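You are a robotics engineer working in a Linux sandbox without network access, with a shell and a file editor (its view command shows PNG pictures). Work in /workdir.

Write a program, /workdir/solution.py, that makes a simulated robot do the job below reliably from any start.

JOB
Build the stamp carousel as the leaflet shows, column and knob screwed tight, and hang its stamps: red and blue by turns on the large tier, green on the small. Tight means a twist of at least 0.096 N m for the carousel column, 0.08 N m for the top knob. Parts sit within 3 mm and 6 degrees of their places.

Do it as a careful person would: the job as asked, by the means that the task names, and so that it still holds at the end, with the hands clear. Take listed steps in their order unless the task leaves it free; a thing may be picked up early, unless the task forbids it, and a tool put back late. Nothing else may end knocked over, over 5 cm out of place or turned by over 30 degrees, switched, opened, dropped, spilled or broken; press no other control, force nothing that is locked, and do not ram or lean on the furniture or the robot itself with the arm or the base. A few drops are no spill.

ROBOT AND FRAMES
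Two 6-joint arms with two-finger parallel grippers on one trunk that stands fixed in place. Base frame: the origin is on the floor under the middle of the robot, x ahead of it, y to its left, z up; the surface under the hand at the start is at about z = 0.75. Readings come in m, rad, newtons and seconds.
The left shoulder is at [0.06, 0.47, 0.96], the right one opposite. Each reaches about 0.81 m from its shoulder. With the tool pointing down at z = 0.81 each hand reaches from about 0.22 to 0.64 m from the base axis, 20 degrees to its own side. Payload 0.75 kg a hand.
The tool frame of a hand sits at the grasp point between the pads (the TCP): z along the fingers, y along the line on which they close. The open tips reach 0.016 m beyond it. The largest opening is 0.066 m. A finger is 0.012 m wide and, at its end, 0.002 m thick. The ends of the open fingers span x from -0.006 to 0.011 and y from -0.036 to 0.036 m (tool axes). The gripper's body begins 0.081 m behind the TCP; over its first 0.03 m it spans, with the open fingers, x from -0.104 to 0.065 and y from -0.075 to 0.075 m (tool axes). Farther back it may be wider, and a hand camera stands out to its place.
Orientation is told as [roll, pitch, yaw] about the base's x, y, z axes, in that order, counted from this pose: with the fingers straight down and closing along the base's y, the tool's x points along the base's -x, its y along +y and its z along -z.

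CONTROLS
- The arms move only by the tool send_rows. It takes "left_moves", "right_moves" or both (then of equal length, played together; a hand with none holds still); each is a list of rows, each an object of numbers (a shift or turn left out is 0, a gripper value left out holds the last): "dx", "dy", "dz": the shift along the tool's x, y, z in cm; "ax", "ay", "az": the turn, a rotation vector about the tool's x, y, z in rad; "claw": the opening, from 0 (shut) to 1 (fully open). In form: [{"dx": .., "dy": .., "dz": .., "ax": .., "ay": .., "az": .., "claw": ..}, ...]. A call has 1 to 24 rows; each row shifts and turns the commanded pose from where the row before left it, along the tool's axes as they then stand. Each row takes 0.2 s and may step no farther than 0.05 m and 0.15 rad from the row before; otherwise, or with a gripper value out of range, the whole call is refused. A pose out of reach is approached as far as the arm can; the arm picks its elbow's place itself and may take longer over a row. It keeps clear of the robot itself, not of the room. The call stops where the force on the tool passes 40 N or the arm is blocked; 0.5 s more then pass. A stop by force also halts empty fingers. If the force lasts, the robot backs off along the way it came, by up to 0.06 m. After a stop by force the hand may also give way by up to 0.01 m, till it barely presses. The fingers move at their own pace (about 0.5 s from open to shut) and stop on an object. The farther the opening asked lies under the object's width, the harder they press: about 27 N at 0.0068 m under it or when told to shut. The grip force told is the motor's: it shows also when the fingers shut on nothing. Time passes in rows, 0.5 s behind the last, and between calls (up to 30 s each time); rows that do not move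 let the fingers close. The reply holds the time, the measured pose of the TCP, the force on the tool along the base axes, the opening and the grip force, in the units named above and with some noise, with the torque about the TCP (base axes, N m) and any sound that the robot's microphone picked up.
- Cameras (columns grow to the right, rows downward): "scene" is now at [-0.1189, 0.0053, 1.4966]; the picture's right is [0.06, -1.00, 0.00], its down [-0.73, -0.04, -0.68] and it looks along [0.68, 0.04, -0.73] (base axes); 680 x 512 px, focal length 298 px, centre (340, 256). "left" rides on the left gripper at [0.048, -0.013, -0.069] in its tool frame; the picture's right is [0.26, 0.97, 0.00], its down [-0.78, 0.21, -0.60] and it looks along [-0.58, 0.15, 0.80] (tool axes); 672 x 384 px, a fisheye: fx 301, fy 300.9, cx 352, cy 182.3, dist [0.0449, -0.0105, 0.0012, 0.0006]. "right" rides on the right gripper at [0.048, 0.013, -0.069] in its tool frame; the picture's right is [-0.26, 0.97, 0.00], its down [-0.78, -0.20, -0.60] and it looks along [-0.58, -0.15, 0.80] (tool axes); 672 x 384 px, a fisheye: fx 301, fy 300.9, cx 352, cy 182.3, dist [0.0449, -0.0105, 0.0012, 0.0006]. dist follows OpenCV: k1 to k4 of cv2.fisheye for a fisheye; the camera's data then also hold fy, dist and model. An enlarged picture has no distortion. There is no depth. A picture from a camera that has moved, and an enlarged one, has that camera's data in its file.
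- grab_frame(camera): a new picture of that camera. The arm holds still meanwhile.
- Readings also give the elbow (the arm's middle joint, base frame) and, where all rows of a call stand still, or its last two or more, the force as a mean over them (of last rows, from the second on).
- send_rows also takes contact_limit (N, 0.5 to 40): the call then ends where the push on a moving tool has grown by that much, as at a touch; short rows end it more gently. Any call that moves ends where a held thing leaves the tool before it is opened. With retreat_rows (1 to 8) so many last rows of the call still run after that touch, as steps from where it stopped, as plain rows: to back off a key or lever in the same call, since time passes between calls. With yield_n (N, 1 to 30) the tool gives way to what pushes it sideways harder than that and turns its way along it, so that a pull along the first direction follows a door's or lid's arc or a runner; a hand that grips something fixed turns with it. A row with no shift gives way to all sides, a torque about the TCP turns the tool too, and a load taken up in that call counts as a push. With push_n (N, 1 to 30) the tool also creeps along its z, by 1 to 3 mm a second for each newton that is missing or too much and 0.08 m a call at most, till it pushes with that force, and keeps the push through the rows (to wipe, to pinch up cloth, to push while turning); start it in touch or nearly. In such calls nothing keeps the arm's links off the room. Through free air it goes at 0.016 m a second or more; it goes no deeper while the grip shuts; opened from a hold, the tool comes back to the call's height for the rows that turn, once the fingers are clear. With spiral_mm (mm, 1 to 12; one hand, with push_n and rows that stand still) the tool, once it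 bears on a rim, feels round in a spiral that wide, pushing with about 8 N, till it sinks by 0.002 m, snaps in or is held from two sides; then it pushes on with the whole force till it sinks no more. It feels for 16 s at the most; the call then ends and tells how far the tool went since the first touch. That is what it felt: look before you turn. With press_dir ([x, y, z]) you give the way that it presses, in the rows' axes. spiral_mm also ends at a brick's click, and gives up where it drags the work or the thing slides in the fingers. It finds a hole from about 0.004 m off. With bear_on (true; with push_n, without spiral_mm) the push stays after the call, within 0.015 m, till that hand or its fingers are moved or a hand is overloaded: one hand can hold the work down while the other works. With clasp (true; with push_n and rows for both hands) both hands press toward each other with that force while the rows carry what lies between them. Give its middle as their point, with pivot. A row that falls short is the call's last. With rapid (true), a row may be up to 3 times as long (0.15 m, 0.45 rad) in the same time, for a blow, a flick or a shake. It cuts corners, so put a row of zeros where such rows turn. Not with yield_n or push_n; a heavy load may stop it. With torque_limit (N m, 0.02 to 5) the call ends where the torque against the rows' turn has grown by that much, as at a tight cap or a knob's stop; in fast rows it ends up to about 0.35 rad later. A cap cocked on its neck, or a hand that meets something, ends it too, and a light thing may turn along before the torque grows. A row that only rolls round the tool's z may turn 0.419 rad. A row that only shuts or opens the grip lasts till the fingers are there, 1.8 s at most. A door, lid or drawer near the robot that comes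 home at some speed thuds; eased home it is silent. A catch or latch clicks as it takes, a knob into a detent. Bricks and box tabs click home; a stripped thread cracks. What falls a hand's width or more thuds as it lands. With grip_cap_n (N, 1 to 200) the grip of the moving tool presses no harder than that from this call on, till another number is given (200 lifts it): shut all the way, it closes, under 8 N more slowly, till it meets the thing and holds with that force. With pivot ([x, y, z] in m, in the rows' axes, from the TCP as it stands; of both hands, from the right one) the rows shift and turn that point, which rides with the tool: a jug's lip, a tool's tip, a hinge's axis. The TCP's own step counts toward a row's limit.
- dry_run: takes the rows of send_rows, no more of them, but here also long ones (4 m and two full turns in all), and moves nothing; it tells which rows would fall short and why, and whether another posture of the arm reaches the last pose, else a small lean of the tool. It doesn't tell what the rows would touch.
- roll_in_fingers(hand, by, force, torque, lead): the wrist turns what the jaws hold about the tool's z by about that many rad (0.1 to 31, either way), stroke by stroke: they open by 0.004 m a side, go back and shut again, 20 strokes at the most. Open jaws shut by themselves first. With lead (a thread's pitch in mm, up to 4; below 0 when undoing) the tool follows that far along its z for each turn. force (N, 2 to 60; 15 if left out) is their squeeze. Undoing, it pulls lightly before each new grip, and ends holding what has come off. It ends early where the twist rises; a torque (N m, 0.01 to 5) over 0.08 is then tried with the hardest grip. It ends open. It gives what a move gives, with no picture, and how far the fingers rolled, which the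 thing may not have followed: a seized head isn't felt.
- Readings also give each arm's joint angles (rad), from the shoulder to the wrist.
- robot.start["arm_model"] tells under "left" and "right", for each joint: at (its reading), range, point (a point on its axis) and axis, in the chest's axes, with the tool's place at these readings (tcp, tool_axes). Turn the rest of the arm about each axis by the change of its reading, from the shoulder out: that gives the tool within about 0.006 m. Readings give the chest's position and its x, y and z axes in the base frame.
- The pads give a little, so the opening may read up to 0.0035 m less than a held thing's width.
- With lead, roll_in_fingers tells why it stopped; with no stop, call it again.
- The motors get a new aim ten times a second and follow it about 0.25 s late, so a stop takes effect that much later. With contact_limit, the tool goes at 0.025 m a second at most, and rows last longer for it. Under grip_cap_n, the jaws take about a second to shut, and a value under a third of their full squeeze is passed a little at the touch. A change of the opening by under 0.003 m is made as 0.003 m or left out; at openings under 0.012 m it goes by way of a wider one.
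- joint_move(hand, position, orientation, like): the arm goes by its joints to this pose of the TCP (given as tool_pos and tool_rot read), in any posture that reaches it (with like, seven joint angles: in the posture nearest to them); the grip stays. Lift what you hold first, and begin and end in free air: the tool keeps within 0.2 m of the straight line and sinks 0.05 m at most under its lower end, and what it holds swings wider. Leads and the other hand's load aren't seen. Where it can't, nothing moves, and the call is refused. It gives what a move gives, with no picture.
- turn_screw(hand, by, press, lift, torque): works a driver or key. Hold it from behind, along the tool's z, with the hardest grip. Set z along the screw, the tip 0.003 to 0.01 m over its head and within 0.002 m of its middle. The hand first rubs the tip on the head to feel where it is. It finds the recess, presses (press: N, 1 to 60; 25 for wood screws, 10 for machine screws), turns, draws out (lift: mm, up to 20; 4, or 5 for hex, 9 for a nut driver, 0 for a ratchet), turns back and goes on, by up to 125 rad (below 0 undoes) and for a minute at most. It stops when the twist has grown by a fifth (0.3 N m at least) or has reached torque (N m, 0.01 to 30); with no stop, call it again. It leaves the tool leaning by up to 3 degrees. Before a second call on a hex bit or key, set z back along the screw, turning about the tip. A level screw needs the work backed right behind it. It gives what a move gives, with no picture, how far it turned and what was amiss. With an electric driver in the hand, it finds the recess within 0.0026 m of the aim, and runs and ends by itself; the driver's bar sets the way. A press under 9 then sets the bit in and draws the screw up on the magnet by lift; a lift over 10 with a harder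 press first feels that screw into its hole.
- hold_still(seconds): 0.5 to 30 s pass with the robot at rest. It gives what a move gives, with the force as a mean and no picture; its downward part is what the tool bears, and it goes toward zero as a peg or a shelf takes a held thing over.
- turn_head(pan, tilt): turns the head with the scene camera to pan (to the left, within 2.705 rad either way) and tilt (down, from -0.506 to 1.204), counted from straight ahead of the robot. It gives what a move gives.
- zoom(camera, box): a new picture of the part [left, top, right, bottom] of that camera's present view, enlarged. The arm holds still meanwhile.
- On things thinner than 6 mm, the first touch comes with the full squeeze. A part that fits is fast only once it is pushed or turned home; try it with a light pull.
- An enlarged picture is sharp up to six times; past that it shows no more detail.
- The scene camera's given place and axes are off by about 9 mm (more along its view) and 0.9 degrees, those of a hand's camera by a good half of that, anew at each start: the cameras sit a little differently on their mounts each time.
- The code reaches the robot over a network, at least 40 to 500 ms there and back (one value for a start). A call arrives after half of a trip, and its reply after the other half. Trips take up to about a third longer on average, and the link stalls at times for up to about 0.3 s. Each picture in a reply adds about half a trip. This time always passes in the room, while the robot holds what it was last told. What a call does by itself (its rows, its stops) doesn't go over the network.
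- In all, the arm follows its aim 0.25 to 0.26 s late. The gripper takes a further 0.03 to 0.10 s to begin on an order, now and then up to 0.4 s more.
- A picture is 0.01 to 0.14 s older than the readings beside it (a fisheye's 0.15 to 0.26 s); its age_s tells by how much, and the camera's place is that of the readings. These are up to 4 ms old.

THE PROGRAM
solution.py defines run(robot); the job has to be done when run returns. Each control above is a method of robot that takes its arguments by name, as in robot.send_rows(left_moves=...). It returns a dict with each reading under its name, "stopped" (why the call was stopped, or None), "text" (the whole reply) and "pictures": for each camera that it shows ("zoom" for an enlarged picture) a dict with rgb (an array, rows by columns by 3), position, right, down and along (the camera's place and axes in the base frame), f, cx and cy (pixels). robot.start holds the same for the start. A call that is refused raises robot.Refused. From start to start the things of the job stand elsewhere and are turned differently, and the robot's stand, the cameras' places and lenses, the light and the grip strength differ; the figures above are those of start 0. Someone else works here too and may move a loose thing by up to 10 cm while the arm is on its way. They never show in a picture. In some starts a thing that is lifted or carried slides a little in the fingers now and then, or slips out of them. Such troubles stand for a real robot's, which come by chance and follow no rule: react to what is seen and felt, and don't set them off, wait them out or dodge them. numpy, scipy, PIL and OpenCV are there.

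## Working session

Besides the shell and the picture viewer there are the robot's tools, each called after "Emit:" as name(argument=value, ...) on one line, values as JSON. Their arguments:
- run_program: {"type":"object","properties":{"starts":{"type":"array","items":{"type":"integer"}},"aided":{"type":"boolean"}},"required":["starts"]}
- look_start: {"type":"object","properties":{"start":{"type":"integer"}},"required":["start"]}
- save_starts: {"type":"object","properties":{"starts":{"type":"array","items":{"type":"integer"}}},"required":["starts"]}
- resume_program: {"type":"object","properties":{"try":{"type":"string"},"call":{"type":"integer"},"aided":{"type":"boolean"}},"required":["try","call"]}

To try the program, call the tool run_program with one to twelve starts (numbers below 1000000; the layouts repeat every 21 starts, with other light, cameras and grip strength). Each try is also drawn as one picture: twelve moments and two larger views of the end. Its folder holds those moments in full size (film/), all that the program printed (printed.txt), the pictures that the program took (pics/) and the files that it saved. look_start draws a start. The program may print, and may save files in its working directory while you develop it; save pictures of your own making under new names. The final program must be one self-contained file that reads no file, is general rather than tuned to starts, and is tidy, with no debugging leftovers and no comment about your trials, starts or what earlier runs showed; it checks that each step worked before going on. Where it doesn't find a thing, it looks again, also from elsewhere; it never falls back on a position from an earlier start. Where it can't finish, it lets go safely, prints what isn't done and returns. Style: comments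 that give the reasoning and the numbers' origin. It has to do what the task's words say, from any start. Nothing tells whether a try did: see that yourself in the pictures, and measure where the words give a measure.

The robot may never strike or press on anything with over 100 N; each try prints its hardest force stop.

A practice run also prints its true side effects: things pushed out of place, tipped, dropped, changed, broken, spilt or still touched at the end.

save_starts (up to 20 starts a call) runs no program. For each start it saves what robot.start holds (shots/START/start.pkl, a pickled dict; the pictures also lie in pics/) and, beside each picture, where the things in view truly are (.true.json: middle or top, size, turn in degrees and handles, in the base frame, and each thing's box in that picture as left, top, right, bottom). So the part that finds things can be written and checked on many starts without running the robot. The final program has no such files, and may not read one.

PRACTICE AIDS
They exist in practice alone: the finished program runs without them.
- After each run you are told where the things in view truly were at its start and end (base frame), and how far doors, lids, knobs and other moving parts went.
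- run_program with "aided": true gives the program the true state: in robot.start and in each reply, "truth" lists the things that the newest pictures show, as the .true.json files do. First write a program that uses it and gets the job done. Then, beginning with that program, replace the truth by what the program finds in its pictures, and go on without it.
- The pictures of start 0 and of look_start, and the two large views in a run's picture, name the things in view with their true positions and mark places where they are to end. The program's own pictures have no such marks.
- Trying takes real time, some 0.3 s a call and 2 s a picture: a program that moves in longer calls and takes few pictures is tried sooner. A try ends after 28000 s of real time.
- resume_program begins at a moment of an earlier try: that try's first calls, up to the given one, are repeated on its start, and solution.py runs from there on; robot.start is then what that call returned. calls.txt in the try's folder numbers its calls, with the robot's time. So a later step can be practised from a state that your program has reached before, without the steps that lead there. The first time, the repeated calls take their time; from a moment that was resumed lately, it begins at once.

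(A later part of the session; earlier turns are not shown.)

```bash
cd /workdir && ls -la . src dev && wc -l src/*.py dev/*.py && cat build.py
```

```text
.:
total 144
drwxr-xr-x  8 agent agent  4096 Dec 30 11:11 .
drwxr-xr-x 22 root  root   4096 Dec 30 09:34 ..
-rw-r--r--  1 agent agent   883 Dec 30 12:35 build.py
drwxr-xr-x  2 agent agent  4096 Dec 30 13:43 dev
-rw-r--r--  1 agent agent  1053 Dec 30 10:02 mont.py
drwxr-xr-x  2 agent agent  4096 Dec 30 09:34 pics
drwxr-xr-x 30 agent agent  4096 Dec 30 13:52 runs
drwxr-xr-x 22 agent agent  4096 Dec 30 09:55 shots
-rw-r--r--  1 agent agent   583 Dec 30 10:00 show_truth.py
-rw-r--r--  1 agent agent 96059 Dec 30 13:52 solution.py
drwxr-xr-x  2 agent agent  4096 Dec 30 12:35 src
drwxr-xr-x  3 agent agent  4096 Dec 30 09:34 start0

dev:
total 136
drwxr-xr-x 2 agent agent 4096 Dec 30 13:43 .
drwxr-xr-x 8 agent agent 4096 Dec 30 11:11 ..
-rw-r--r-- 1 agent agent  695 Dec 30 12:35 common.py
-rw-r--r-- 1 agent agent  578 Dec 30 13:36 dry.py
-rw-r--r-- 1 agent agent 1293 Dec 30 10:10 ds.py
-rw-r--r-- 1 agent agent  465 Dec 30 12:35 ed.py
-rw-r--r-- 1 agent agent 2019 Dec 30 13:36 fake.py
-rw-r--r-- 1 agent agent 1190 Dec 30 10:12 kin0.py
-rw-r--r-- 1 agent agent 2609 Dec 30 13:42 lib.py
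-rw-r--r-- 1 agent agent 1472 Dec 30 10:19 m_board.py
-rw-r--r-- 1 agent agent 4166 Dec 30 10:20 m_board2.py
-rw-r--r-- 1 agent agent 1101 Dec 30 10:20 m_board3.py
-rw-r--r-- 1 agent agent 3301 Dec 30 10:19 m_finger.py
-rw-r--r-- 1 agent agent 1678 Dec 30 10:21 m_kin.py
-rw-r--r-- 1 agent agent 2545 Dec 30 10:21 m_kin2.py
-rw-r--r-- 1 agent agent 2394 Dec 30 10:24 m_parts.py
-rw-r--r-- 1 agent agent 3891 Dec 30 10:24 m_parts2.py
-rw-r--r-- 1 agent agent 1100 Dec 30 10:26 m_tier.py
-rw-r--r-- 1 agent agent  730 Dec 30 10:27 m_tier2.py
-rw-r--r-- 1 agent agent 1712 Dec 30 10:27 m_tier3.py
-rw-r--r-- 1 agent agent 1487 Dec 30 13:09 r.py
-rw-r--r-- 1 agent agent 2142 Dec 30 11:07 t_survey.py
-rw-r--r-- 1 agent agent 4445 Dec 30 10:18 v0.py
-rw-r--r-- 1 agent agent 1804 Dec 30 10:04 x1.py
-rw-r--r-- 1 agent agent 1033 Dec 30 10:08 x2.py
-rw-r--r-- 1 agent agent 1840 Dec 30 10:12 x3.py
-rw-r--r-- 1 agent agent 2092 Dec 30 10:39 x4.py
-rw-r--r-- 1 agent agent  739 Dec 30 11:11 x5.py
-rw-r--r-- 1 agent agent  771 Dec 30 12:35 x6.py
-rw-r--r-- 1 agent agent 1753 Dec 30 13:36 x7.py
-rw-r--r-- 1 agent agent 1970 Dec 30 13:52 x8.py
-rw-r--r-- 1 agent agent 2868 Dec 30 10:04 x_base.py

src:
total 104
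drwxr-xr-x 2 agent agent  4096 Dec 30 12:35 .
drwxr-xr-x 8 agent agent  4096 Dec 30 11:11 ..
-rw-r--r-- 1 agent agent   228 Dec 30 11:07 p0_head.py
-rw-r--r-- 1 agent agent  6853 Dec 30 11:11 p1_geometry.py
-rw-r--r-- 1 agent agent  9297 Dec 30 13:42 p2_shapes.py
-rw-r--r-- 1 agent agent  6437 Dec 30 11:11 p3_kinematics.py
-rw-r--r-- 1 agent agent 11423 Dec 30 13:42 p4_vision.py
-rw-r--r-- 1 agent agent  4304 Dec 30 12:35 p5_parts.py
-rw-r--r-- 1 agent agent  9099 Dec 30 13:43 p6_arm.py
-rw-r--r-- 1 agent agent 13483 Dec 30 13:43 p7_bench.py
-rw-r--r-- 1 agent agent  7476 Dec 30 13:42 p8_handling.py
-rw-r--r-- 1 agent agent  2083 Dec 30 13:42 p9_job.py
-rw-r--r-- 1 agent agent  3964 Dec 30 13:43 z_dev.py
     7 src/p0_head.py
   183 src/p1_geometry.py
   186 src/p2_shapes.py
   130 src/p3_kinematics.py
   225 src/p4_vision.py
    92 src/p5_parts.py
   187 src/p6_arm.py
   260 src/p7_bench.py
   160 src/p8_handling.py
    43 src/p9_job.py
    60 src/z_dev.py
    13 dev/common.py
     6 dev/dry.py
    22 dev/ds.py
     8 dev/ed.py
    30 dev/fake.py
    24 dev/kin0.py
    33 dev/lib.py
    18 dev/m_board.py
    54 dev/m_board2.py
    14 dev/m_board3.py
    52 dev/m_finger.py
    20 dev/m_kin.py
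    39 dev/m_kin2.py
    36 dev/m_parts.py
    44 dev/m_parts2.py
    15 dev/m_tier.py
     8 dev/m_tier2.py
    28 dev/m_tier3.py
    20 dev/r.py
    30 dev/t_survey.py
    69 dev/v0.py
    26 dev/x1.py
    15 dev/x2.py
    27 dev/x3.py
    36 dev/x4.py
    12 dev/x5.py
    17 dev/x6.py
    23 dev/x7.py
    28 dev/x8.py
    46 dev/x_base.py
  2346 total
"""build.py [experiment.py] [run:label] | final"""
import sys,glob,re,pickle,base64,zlib
src=''.join(open(f).read() for f in sorted(glob.glob('/workdir/src/p*.py')))
if sys.argv[1:]==['final']: src=''.join(l for l in src.splitlines(True) if not l.rstrip().endswith('# dev'))
else:
    src+=open('/workdir/src/z_dev.py').read()+'\nSTATE = None\n'
    for f in sys.argv[1:]:
        if ':' in f:
            d,label=f.split(':'); L=pickle.load(open(f'/workdir/runs/{d}/log.pkl','rb'))
            s=[l for l in L['log'] if l['tag']=='state' and l['label']==label][-1]; print('resume',d,'call',s['call'])
            src+='\nSTATE = %r\n'%base64.b64encode(zlib.compress(pickle.dumps(dict(start=L['start'],state=s['state'])))).decode()
        else: src+='\n'+open(f).read()
    src+='\nrun = logged(run)\n'
open('/workdir/solution.py','w').write(src); compile(src,'solution.py','exec')
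```

```bash
cd /workdir && cat src/p0_head.py src/p1_geometry.py src/p2_shapes.py src/p3_kinematics.py
```

```text
"""Builds the stamp carousel of the leaflet and hangs its twelve stamps."""
from collections import namedtuple

import cv2
import numpy as np
from scipy.optimize import least_squares
from scipy.spatial.transform import Rotation
# --------------------------------------------------------------------------------------
# Geometry. A pose is a 4 x 4 matrix. The world frame is the board's: origin on its top in
# the middle of the mat, x away from the robot, z up. Lengths are in metres.
# --------------------------------------------------------------------------------------
MM = 0.001
EX, EY, EZ = np.eye(3)
TOOL_DOWN = np.diag([-1.0, 1.0, -1.0])      # the tool's axes at roll = pitch = yaw = 0


def norm(v):
    return np.linalg.norm(v, axis=-1)


def unit(v):
    return v / (norm(v)[..., None] + 1e-12)


def wrap(angle, period=2 * np.pi):
    return (angle + period / 2) % period - period / 2


def turn(rotvec):
    return Rotation.from_rotvec(rotvec).as_matrix()


def rotvec(R):
    return Rotation.from_matrix(R).as_rotvec()


def pose(R=None, t=(0, 0, 0)):
    R = np.eye(3) if R is None else R
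    T = np.zeros(np.broadcast_shapes(R.shape[:-2], np.shape(t)[:-1]) + (4, 4))
    T[..., :3, :3], T[..., :3, 3], T[..., 3, 3] = R, t, 1
    return T


def inv(T):
    return np.linalg.inv(T)


def apply(T, points):
    """Points in another frame; a stack of poses gives a stack of them."""
    shift = T[:3, 3] if T.ndim == 2 else T[..., None, :3, 3]
    return points @ np.swapaxes(T[..., :3, :3], -1, -2) + shift


def shifted(T, by):
    return pose(T[..., :3, :3], T[..., :3, 3] + by)


def moved(T, twist, pivot=None):
    """T turned by twist[3:] about a point (its own origin by default), shifted by twist[:3]."""
    pivot = T[:3, 3] if pivot is None else pivot
    R = turn(twist[3:])
    return pose(R @ T[:3, :3], R @ (T[:3, 3] - pivot) + pivot + twist[:3])


def twist_between(A, B):
    return np.r_[B[:3, 3] - A[:3, 3], rotvec(B[:3, :3] @ A[:3, :3].T)]


def blend(A, B, share):
    return moved(A, share * twist_between(A, B))


def heading(angle):
    return np.array([np.cos(angle), np.sin(angle), 0.0])


def bearing(v):
    return np.arctan2(v[1], v[0])


def tool_axes(yaw, lean):
    """Fingers down, then leant so that they point toward yaw. They close level, and with
    lean > 0 the hand camera is on the underside."""
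    return turn(yaw * EZ) @ turn(-lean * EY) @ TOOL_DOWN


def swing(a, b):
    """The shortest rotation vector that takes the unit vector a to b."""
    axis = np.cross(a, b)
    return unit(axis) * np.arctan2(norm(axis), a @ b)


def spread(shifts=(), turns=()):
    """The freedoms of a fit: one column for each, as long as its standard deviation."""
    columns = [np.r_[s, 0, 0, 0] for s in shifts] + [np.r_[0, 0, 0, t] for t in turns]
    return np.array(columns, float).T


def line(a, b, step):
    """Points on a straight edge and their directions, as rows of six numbers."""
    a, b = np.array(a, float), np.array(b, float)
    n = max(1, int(round(norm(b - a) / step)))
    share = (np.arange(n) + 0.5)[:, None] / n
    return np.hstack([a + share * (b - a), np.tile(unit(b - a), (n, 1))])


def circle(radius, z, step):
    n = max(8, int(2 * np.pi * radius / step))
    a = (np.arange(n) + 0.5) * 2 * np.pi / n
    c, s = np.cos(a), np.sin(a)
    return np.stack([radius * c, radius * s, 0 * a + z, -s, c, 0 * a], axis=1)


def carry(T, edges):
    """Rows of points and directions in another frame."""
    return np.hstack([apply(T, edges[:, :3]), edges[:, 3:6] @ T[:3, :3].T])


def box_distance(points, box):
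    """From each point to a box given by two corners; below zero inside."""
    beyond = np.maximum(box[0] - points, points - box[1])
    return norm(np.maximum(beyond, 0)) + np.minimum(beyond.max(-1), 0)


def box_points(low, high, step):
    """Points on the faces of a box."""
    ticks = [np.linspace(a, b, int(np.ceil((b - a) / step)) + 1) for a, b in zip(low, high)]
    points = np.stack(np.meshgrid(*ticks), axis=-1).reshape(-1, 3)
    return points[((points == low) | (points == high)).any(1)]


class Rods:
    """A solid as a union of cylinders, for what it hides and for keeping clear of it."""

    def __init__(self, rows):
        rows = np.array(rows, float).reshape(-1, 7)         # one end, the other end, radius
        self.rows = rows
        self.start, self.radius = rows[:, :3], rows[:, 6]
        self.length = norm(rows[:, 3:6] - self.start)
        self.axis = unit(rows[:, 3:6] - self.start)

    @staticmethod
    def join(solids):
        return Rods(np.vstack([np.zeros((0, 7))] + [s.rows for s in solids]))

    def at(self, T):
        return Rods(np.c_[apply(T, self.start), apply(T, self.rows[:, 3:6]), self.radius])

    def near(self, points, within):
        """Those cylinders that may come that close to the box round these points."""
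        points = points.reshape(-1, 3)
        middles = self.start + self.axis * self.length[:, None] / 2
        gaps = box_distance(middles, (np.nanmin(points, 0), np.nanmax(points, 0)))
        return Rods(self.rows[gaps < self.length / 2 + self.radius + within])

    def corners(self, sides=8):
        """For each cylinder the corners of a prism in it."""
        across = unit(np.cross(self.axis, [0.36, 0.48, 0.8]))[:, None]
        angles = np.arange(sides)[:, None] * 2 * np.pi / sides
        ring = np.cos(angles) * across + np.sin(angles) * np.cross(self.axis[:, None], across)
        ring = ring * self.radius[:, None, None]
        return np.hstack([self.start[:, None] + ring, self.rows[:, None, 3:6] + ring])

    def _split(self, points):
        offset = points[..., None, :] - self.start
        along = (offset * self.axis).sum(-1)
        return along, offset - along[..., None] * self.axis

    def distance(self, points):
        """From each point to the nearest cylinder; below zero inside."""
        if not len(self.rows):
            return np.ones(points.shape[:-1])
        along = points @ self.axis.T - (self.start * self.axis).sum(1)
        square = ((points ** 2).sum(-1)[..., None] - 2 * points @ self.start.T
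                  + (self.start ** 2).sum(1))
        side = np.sqrt(np.maximum(square - along ** 2, 0)) - self.radius
        end = np.abs(along - self.length / 2) - self.length / 2
        outside = np.hypot(np.maximum(side, 0), np.maximum(end, 0))
        return (outside + np.minimum(np.maximum(side, end), 0)).min(-1)

    def hides(self, points, eye, margin):
        """Whether the line from each point to the eye meets a cylinder grown by margin."""
        z, across = self._split(points)
        eye_z, eye_across = self._split(eye)
        dz, step = eye_z - z + 1e-12, eye_across - across
        a, b = (-margin - z) / dz, (self.length + margin - z) / dz
        first, last = np.maximum(np.minimum(a, b), 0), np.minimum(np.maximum(a, b), 1)
        nearest = np.clip(-(across * step).sum(-1) / ((step ** 2).sum(-1) + 1e-12), first, last)
        miss = norm(across + nearest[..., None] * step)
        return ((first < last) & (miss < self.radius + margin)).any(-1)


# --------------------------------------------------------------------------------------
# Shapes. Each tells the edges that an eye in its frame sees, as points with directions.
# All sizes are in mm and were measured in enlarged pictures of the kit and the hands.
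# --------------------------------------------------------------------------------------
class Lathe:
    """A turned piece, from its profile of (radius, height), foot first."""

    def __init__(self, profile, bore=0.0, smooth=()):
        self.profile = np.array(profile, float) * MM
        self.bore = bore * MM                   # the radius of a hole that goes through
        self.smooth = smooth                    # corners that show only as an outline
        slabs = np.array([(0, 0, z0, 0, 0, z1, min(r0, r1), max(r0, r1)) for (r0, z0), (r1, z1)
                          in zip(self.profile, self.profile[1:]) if z1 > z0])
        self.core = Rods(slabs[:, :7])
        self.solid = Rods(np.delete(slabs, 6, axis=1))

    def outline(self, eye, step):
        foot, top = self.profile[[0, -1], 1]
        corners = np.vstack([[0, foot], self.profile, [0, top]])
        normals = unit(np.diff(corners, axis=0)[:, ::-1] * [1, -1])
        out, side = np.hypot(eye[0], eye[1]) + 1e-9, bearing(eye)
        edges = []
        for i, (r, z) in enumerate(self.profile):
            rim = circle(r, z, step)
            ahead = rim[:, :2] @ eye[:2] / r - r
            lower, upper = (n[0] * ahead + n[1] * (eye[2] - z) > 0 for n in normals[i:i + 2])
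            edges.append(rim[lower ^ upper if i in self.smooth else lower | upper])
        for (r0, z0), (r1, z1), (nr, nz) in zip(self.profile, self.profile[1:], normals[1:]):
            cos = (r0 + nz * (z0 - eye[2]) / nr) / out if nr > 0.05 else 2
            if abs(cos) < 1 and np.hypot(r1 - r0, z1 - z0) > step / 2:
                for way in (heading(side + np.arccos(cos)), heading(side - np.arccos(cos))):
                    edges.append(line(r0 * way + z0 * EZ, r1 * way + z1 * EZ, step))
        if self.bore and not foot < eye[2] < top:
            edges.append(circle(self.bore, top if eye[2] > top else foot, step))
        return np.vstack(edges)


class Prism:
    """A polygon, counter-clockwise, drawn up from z = 0."""

    def __init__(self, polygon, height, core, solid):
        self.corners = np.c_[polygon, np.zeros(len(polygon))] * MM
        self.height = height * MM
        self.core, self.solid = Rods(np.array(core) * MM), Rods(np.array(solid) * MM)
        self.sides = np.roll(self.corners, -1, axis=0) - self.corners
        self.run = np.r_[0, np.cumsum(norm(self.sides))]

    def outline(self, eye, step):
        along = np.arange(step / 2, self.run[-1], step)
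        side = np.searchsorted(self.run, along) - 1
        ways = unit(self.sides)
        foot = np.c_[self.corners[side] + (along - self.run[side])[:, None] * ways[side], ways[side]]
        # A side face counts as seen when it is wide enough to tell its two edges apart.
        facing = (unit(eye - self.corners) * np.cross(ways, EZ)).sum(1)
        shows = facing * self.height > step / 4
        edges = [foot[shows[side] | (eye[2] < 0)],
                 (foot + np.r_[self.height * EZ, 0, 0, 0])[shows[side] | (eye[2] > 0)]]
        if self.height > 5 * MM:
            edges += [line(corner, corner + self.height * EZ, step)
                      for corner in self.corners[shows | np.roll(shows, 1)]]
        return np.vstack(edges)


class Lines:
    """Straight edges that always show."""
    core = solid = Rods([])

    def __init__(self, ends):
        self.ends = np.array(ends, float) * MM

    def outline(self, eye, step):
        return np.vstack([line(a, b, step) for a, b in self.ends])


class Placed:
    """A shape at a pose, as a piece of a larger one."""

    def __init__(self, shape, T):
        self.shape, self.pose = shape, T
        self.core, self.solid = shape.core.at(T), shape.solid.at(T)

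    def outline(self, eye, step):
        return carry(self.pose, self.shape.outline(apply(inv(self.pose), eye), step))


class Shape:
    """Pieces that hide one another. It looks the same after a turn by period about its z."""

    def __init__(self, *pieces, period=0.0):
        self.pieces, self.period = pieces, period
        self.core = Rods.join([piece.core for piece in pieces])
        self.solid = Rods.join([piece.solid for piece in pieces])
        ends = np.vstack([np.zeros((1, 3)), self.solid.start, self.solid.rows[:, 3:6]])
        self.height = ends[:, 2].max()
        self.radius = max([0, *(norm(self.solid.rows[:, 3:5]) + self.solid.radius)])

    def outline(self, eye, step):
        edges = np.vstack([piece.outline(eye, step) for piece in self.pieces])
        return edges[~self.core.hides(edges[:, :3], eye, -0.1 * MM)]


def tier_shape(forks, seat, disc, height):
    """A hub on a plate with forks; a stamp hangs in each at the radius seat."""
    side = [(np.sqrt(disc ** 2 - 36) - seat, 6), (-15, 6), (-9, 10.5), (17, 10.5), (17, 7.7),
            (12.2, 5.5), (-2.3, 5.5), (-5, 2.3)]
    fork = [(seat + x, -y, 0) for x, y in side] + [(seat + x, y, 0) for x, y in side[::-1]]
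    fork.append(disc * heading(np.pi / forks))
    bars = [(disc, 0, 1.5, seat - 5, 0, 1.5, 6), (seat - 15, -8, 2, seat + 17, -8, 2, 2.7),
            (seat - 15, 8, 2, seat + 17, 8, 2, 2.7)]
    turns = [pose(turn(EZ * 2 * np.pi * k / forks)) for k in range(forks)]
    middle = [(0, 0, 0, 0, 0, 3, disc)]
    plate = Prism(np.vstack([apply(T, np.array(fork))[:, :2] for T in turns]), 3,
                  core=[(0, 0, 0, 0, 0, 3, disc - 1)],
                  solid=np.vstack([middle] + [Rods(bars).at(T).rows for T in turns]))
    hub = Lathe([(12, 3), (12, height - 1), (11, height)], bore=4.3, smooth=(1,))
    return Shape(plate, hub, period=2 * np.pi / forks)


def board_shape():
    """The board with the rail along its back, the mat, and the carousel's base on the mat."""
    front, rail, back, half = -125, 147.8, 156, 345
    ends = [[(x, -half, z), (x, half, z)]
            for x, z in ((front, 0), (rail, 0), (rail, 14.5), (back, 14.5))]
    ends += [[(front, y, 0), (rail, y, 0)] for y in (-half, half)]
    mat = [(75, 75, 1), (-75, 75, 1), (-75, -75, 1), (75, -75, 1)]
    return Shape(Lines(ends + list(zip(mat, mat[1:] + mat[:1]))),
                 Lathe([(62, 4.4), (61.3, 9.9), (46, 15.9)]))


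def finger_shape(gap):
    """The edges of both fingers that the hand camera sees against the room (tool frame)."""
    edges = np.array([[(7.3, -0.2, 16), (13.2, 3.2, -15)], [(-2.5, -0.3, 16), (-20.6, 4.9, -35)],
                      [(7.4, 1.4, 16), (12.7, 14.3, -12)], [(7.3, -0.2, 16), (-2.5, -0.3, 16)]])
    edges[..., 1] += gap / MM / 2
    return Shape(Lines(np.vstack([edges, edges * [1, -1, 1]])))


BOARD = board_shape()
BASE = Shape(Lathe([(62, 4.4), (61.3, 9.9), (46, 15.9), (17.7, 20), (14.6, 26.6), (3.9, 27),
                    (3.9, 33), (2.9, 35)], smooth=(3, 6)))
HEXAGON = Prism([12.7 * heading(k * np.pi / 3)[:2] for k in range(6)], 31,
                core=[(0, 0, 0, 0, 0, 31, 11)], solid=[(0, 0, -1, 0, 0, 32, 12.7)])
COLUMN = Shape(Placed(HEXAGON, pose(t=MM * EZ)),
               Lathe([(4, 33), (4, 140.3), (2.9, 140.8), (2.9, 147.3), (1.8, 149)], smooth=(2, 3)),
               period=np.pi / 3)
BUSH = Shape(Lathe([(10, 0), (10, 10)], bore=4.3))
SLEEVE = Shape(Lathe([(8, 0), (8, 50)], bore=4.3))
KNOB = Shape(Lathe([(7.8, 0), (7.8, 8.9), (14.5, 8.9), (14.5, 19), (13, 21.9)], smooth=(3,)))
STAMP = Shape(Lathe([(12.6, 1.4), (12.6, 13.3), (7.1, 13.3), (7.1, 14.5), (4.2, 19.4), (4.2, 47.9),
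                     (10.6, 47.9), (10.6, 59.2), (9.9, 61.2), (6.8, 65.1), (2, 65.5)],
                    smooth=(3, 4, 7, 8, 9, 10)))
LARGE_TIER = tier_shape(forks=8, seat=70, disc=33, height=19)
SMALL_TIER = tier_shape(forks=4, seat=44, disc=21, height=17)

# A finger's cross-sections from its tip back: z, least and most x, and inner and outer y
# counted from the gap's edge.
FINGER = np.array([(16, -3, 8, 0, 2), (-20, -16, 15, 3.5, 18), (-45, -25, 28, 4, 28),
                   (-81, -35, 28, 6, 28)]) * MM


def finger_corners(gap, sections=FINGER):
    """The corners of the two fingers in the tool frame: finger, section, corner, xyz."""
    z, x0, x1, y0, y1 = sections.T
    corners = np.array([(x0, y0, z), (x1, y0, z), (x1, y1, z), (x0, y1, z)]).transpose(2, 0, 1)
    corners = corners + gap / 2 * EY
    return np.array([corners, corners * [1, -1, 1]])


class Fingers:
    """The fingers of a hand at a pose, for what they hide from its camera."""
    LEVELS = np.r_[16.5:-30:-1, -30:-66:-3] * MM

    def __init__(self, tool, gap):
        self.inward, self.gap = inv(tool), gap
        self.sections = [np.interp(-self.LEVELS, -FINGER[:, 0], column) for column in FINGER.T[1:]]

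    def hides(self, points, eye, margin):
        points, eye = apply(self.inward, points), apply(self.inward, eye)
        share = (self.LEVELS - eye[2]) / (points[:, 2:] - eye[2] + 1e-12)
        x, y = (eye[k] + share * (points[:, k, None] - eye[k]) for k in (0, 1))
        y = np.abs(y) - self.gap / 2
        x0, x1, y0, y1 = self.sections
        return ((share > 0) & (share < 1) & (x > x0 - margin) & (x < x1 + margin)
                & (y > y0 - margin) & (y < y1 + margin)).any(1)


# --------------------------------------------------------------------------------------
# An arm's kinematics. Its six angles are counted here as: waist about the vertical, upper
# arm from the vertical, elbow bend, forearm roll, wrist pitch, hand roll.
# --------------------------------------------------------------------------------------
def about(axis, angle):
    """Rotations about y (1) or z (2) for an array of angles."""
    R = np.zeros(np.shape(angle) + (3, 3))
    i, j = (axis + 1) % 3, (axis + 2) % 3
    R[..., axis, axis] = 1
    R[..., i, i] = R[..., j, j] = np.cos(angle)
    R[..., j, i], R[..., i, j] = np.sin(angle), -np.sin(angle)
    return R


class Chain:
    """Lengths and limits come from the robot's own model; poses are in the base frame."""

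    def __init__(self, model, chest):
        joints = [i for i, axis in enumerate(model["axis"]) if any(axis)]
        points = np.array(model["point"])[joints] + chest
        tool = pose(np.array(model["tool_axes"]).T, np.array(model["tcp"]) + chest)
        self.shoulder = points[1]
        self.lengths = norm(np.diff([points[1], points[2], points[4], tool[:3, 3]], axis=0))
        now = self.angles(tool)
        sense = np.sign((self.links(now)[2] * np.array(model["axis"])[joints]).sum(1))
        travel = np.array(model["range"])[joints] - np.array(model["at"])[joints, None]
        self.limits = np.sort(now[:, None] + sense[:, None] * travel).T

    def links(self, q):
        """The tool's axes, the places of elbow, wrist and TCP, and the joints' axes."""
        q = np.moveaxis(q, -1, 0)
        waist = about(2, q[0])
        upper = waist @ about(1, q[1])
        fore = upper @ about(1, q[2]) @ about(2, q[3])
        hand = fore @ about(1, q[4]) @ about(2, q[5])
        ways = np.stack([upper[..., 2], fore[..., 2], hand[..., 2]], axis=-2)
        axes = np.stack([waist[..., 2], waist[..., 1], waist[..., 1],
                         fore[..., 2], fore[..., 1], hand[..., 2]], axis=-2)
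        return hand, self.shoulder + np.cumsum(ways * self.lengths[:, None], axis=-2), axes

    def tool(self, q):
        hand, points, _ = self.links(q)
        return pose(hand, points[..., 2, :])

    def angles(self, T):
        """Elbow up and wrist pitched forward; not a number where the wrist is out of reach."""
        upper, fore, hand = self.lengths
        x, y, z = np.moveaxis(T[..., :3, 3] - hand * T[..., :3, 2] - self.shoulder, -1, 0)
        cos = (x * x + y * y + z * z - upper ** 2 - fore ** 2) / (2 * upper * fore)
        bend = np.arccos(np.where(np.abs(cos) < 1, cos, np.nan))
        waist = np.arctan2(y, x)
        tip = (np.arctan2(np.hypot(x, y), z)
               - np.arctan2(fore * np.sin(bend), upper + fore * np.cos(bend)))
        W = np.swapaxes(about(2, waist) @ about(1, tip + bend), -1, -2) @ T[..., :3, :3]
        return np.stack([waist, tip, bend, np.arctan2(W[..., 1, 2], W[..., 0, 2]),
                         np.arccos(np.clip(W[..., 2, 2], -1, 1)),
                         np.arctan2(W[..., 2, 1], -W[..., 2, 0])], axis=-1)


class ArmModel:
    """Where hand and camera truly are in the world for given readings.

    The readings are off mainly because each joint's zero is. That, the place of the shoulder,
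    the camera's seat on the hand and the give of shoulder and elbow under the arm's weight are
    fitted to pictures of the board and of the fingers."""

    # What each is expected to be off by, from the robot's data: 2 to 6 degrees at the hand,
    # 9 mm and 0.9 degrees for the scene camera that placed the board, half that for this one.
    EXPECTED = np.r_[[0.035] * 6, [0.012] * 3, [0.016] * 3, [0.006] * 3, [0.008] * 3, [0.015] * 2]
    TIPS = np.array([2.5, 0, 16]) * MM

    def __init__(self, chain, base, mount):
        self.chain, self.base, self.told_mount = chain, base, mount
        self.errors = np.zeros(len(self.EXPECTED))
        self.sightings, self.tips_seen = [], []

    def _offsets(self, q, errors):
        forearm = self.chain.lengths[1] * np.sin(q[..., 1] + q[..., 2])
        whole = forearm + self.chain.lengths[0] * np.sin(q[..., 1])
        give = np.zeros_like(q)
        give[..., 1], give[..., 2] = whole * errors[18], forearm * errors[19]
        return errors[:6] + give

    def _stand(self, errors):
        return self.base @ moved(np.eye(4), errors[6:12], self.chain.shoulder)

    def mount(self, errors=None):
        return moved(self.told_mount, (self.errors if errors is None else errors)[12:18])

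    def tool(self, q, errors=None):
        errors = self.errors if errors is None else errors
        return self._stand(errors) @ self.chain.tool(q + self._offsets(q, errors))

    def camera(self, q, errors=None):
        return self.tool(q, errors) @ self.mount(errors)

    def joints(self, q):
        """The places of elbow, wrist and TCP."""
        points = self.chain.links(q + self._offsets(q, self.errors))[1]
        return apply(self._stand(self.errors), points)

    def angles(self, T):
        """The readings at which the tool truly is at T."""
        true = self.chain.angles(inv(self._stand(self.errors)) @ T)
        return true - self._offsets(true - self.errors[:6], self.errors)

    def ease(self, q):
        """How far these readings are from a joint's end, a straight elbow or a straight wrist
        (rad); below zero, the arm can't be steered there."""
        low, high = self.chain.limits
        low = np.maximum(low + 0.08, [-np.pi, -np.pi, 0.2, -2.0, 0.3, -np.pi])
        high = np.minimum(high - 0.06, [np.pi, np.pi, np.pi, 2.0, np.pi, np.pi])
        return np.nan_to_num(np.minimum(q - low, high - q).min(-1), nan=-1)

    def _misses(self, scaled):
        errors = scaled * self.EXPECTED
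        misses = [weight @ twist_between(self.camera(q, errors), seen)
                  for q, seen, weight in self.sightings]
        tips = apply(inv(self.mount(errors)), self.TIPS) - np.median(self.tips_seen, axis=0)
        return np.concatenate(misses + [tips / (0.4 * MM), scaled])

    def fit(self):
        """Refits the errors, and tells by how many deviations each sighting is missed."""
        scaled = self.errors / self.EXPECTED
        for scale in (20, 3):
            scaled = least_squares(self._misses, scaled, loss="soft_l1", f_scale=scale).x
        self.errors = scaled * self.EXPECTED
        return norm(self._misses(scaled)[:6 * len(self.sightings)].reshape(-1, 6)) / np.sqrt(6)
```

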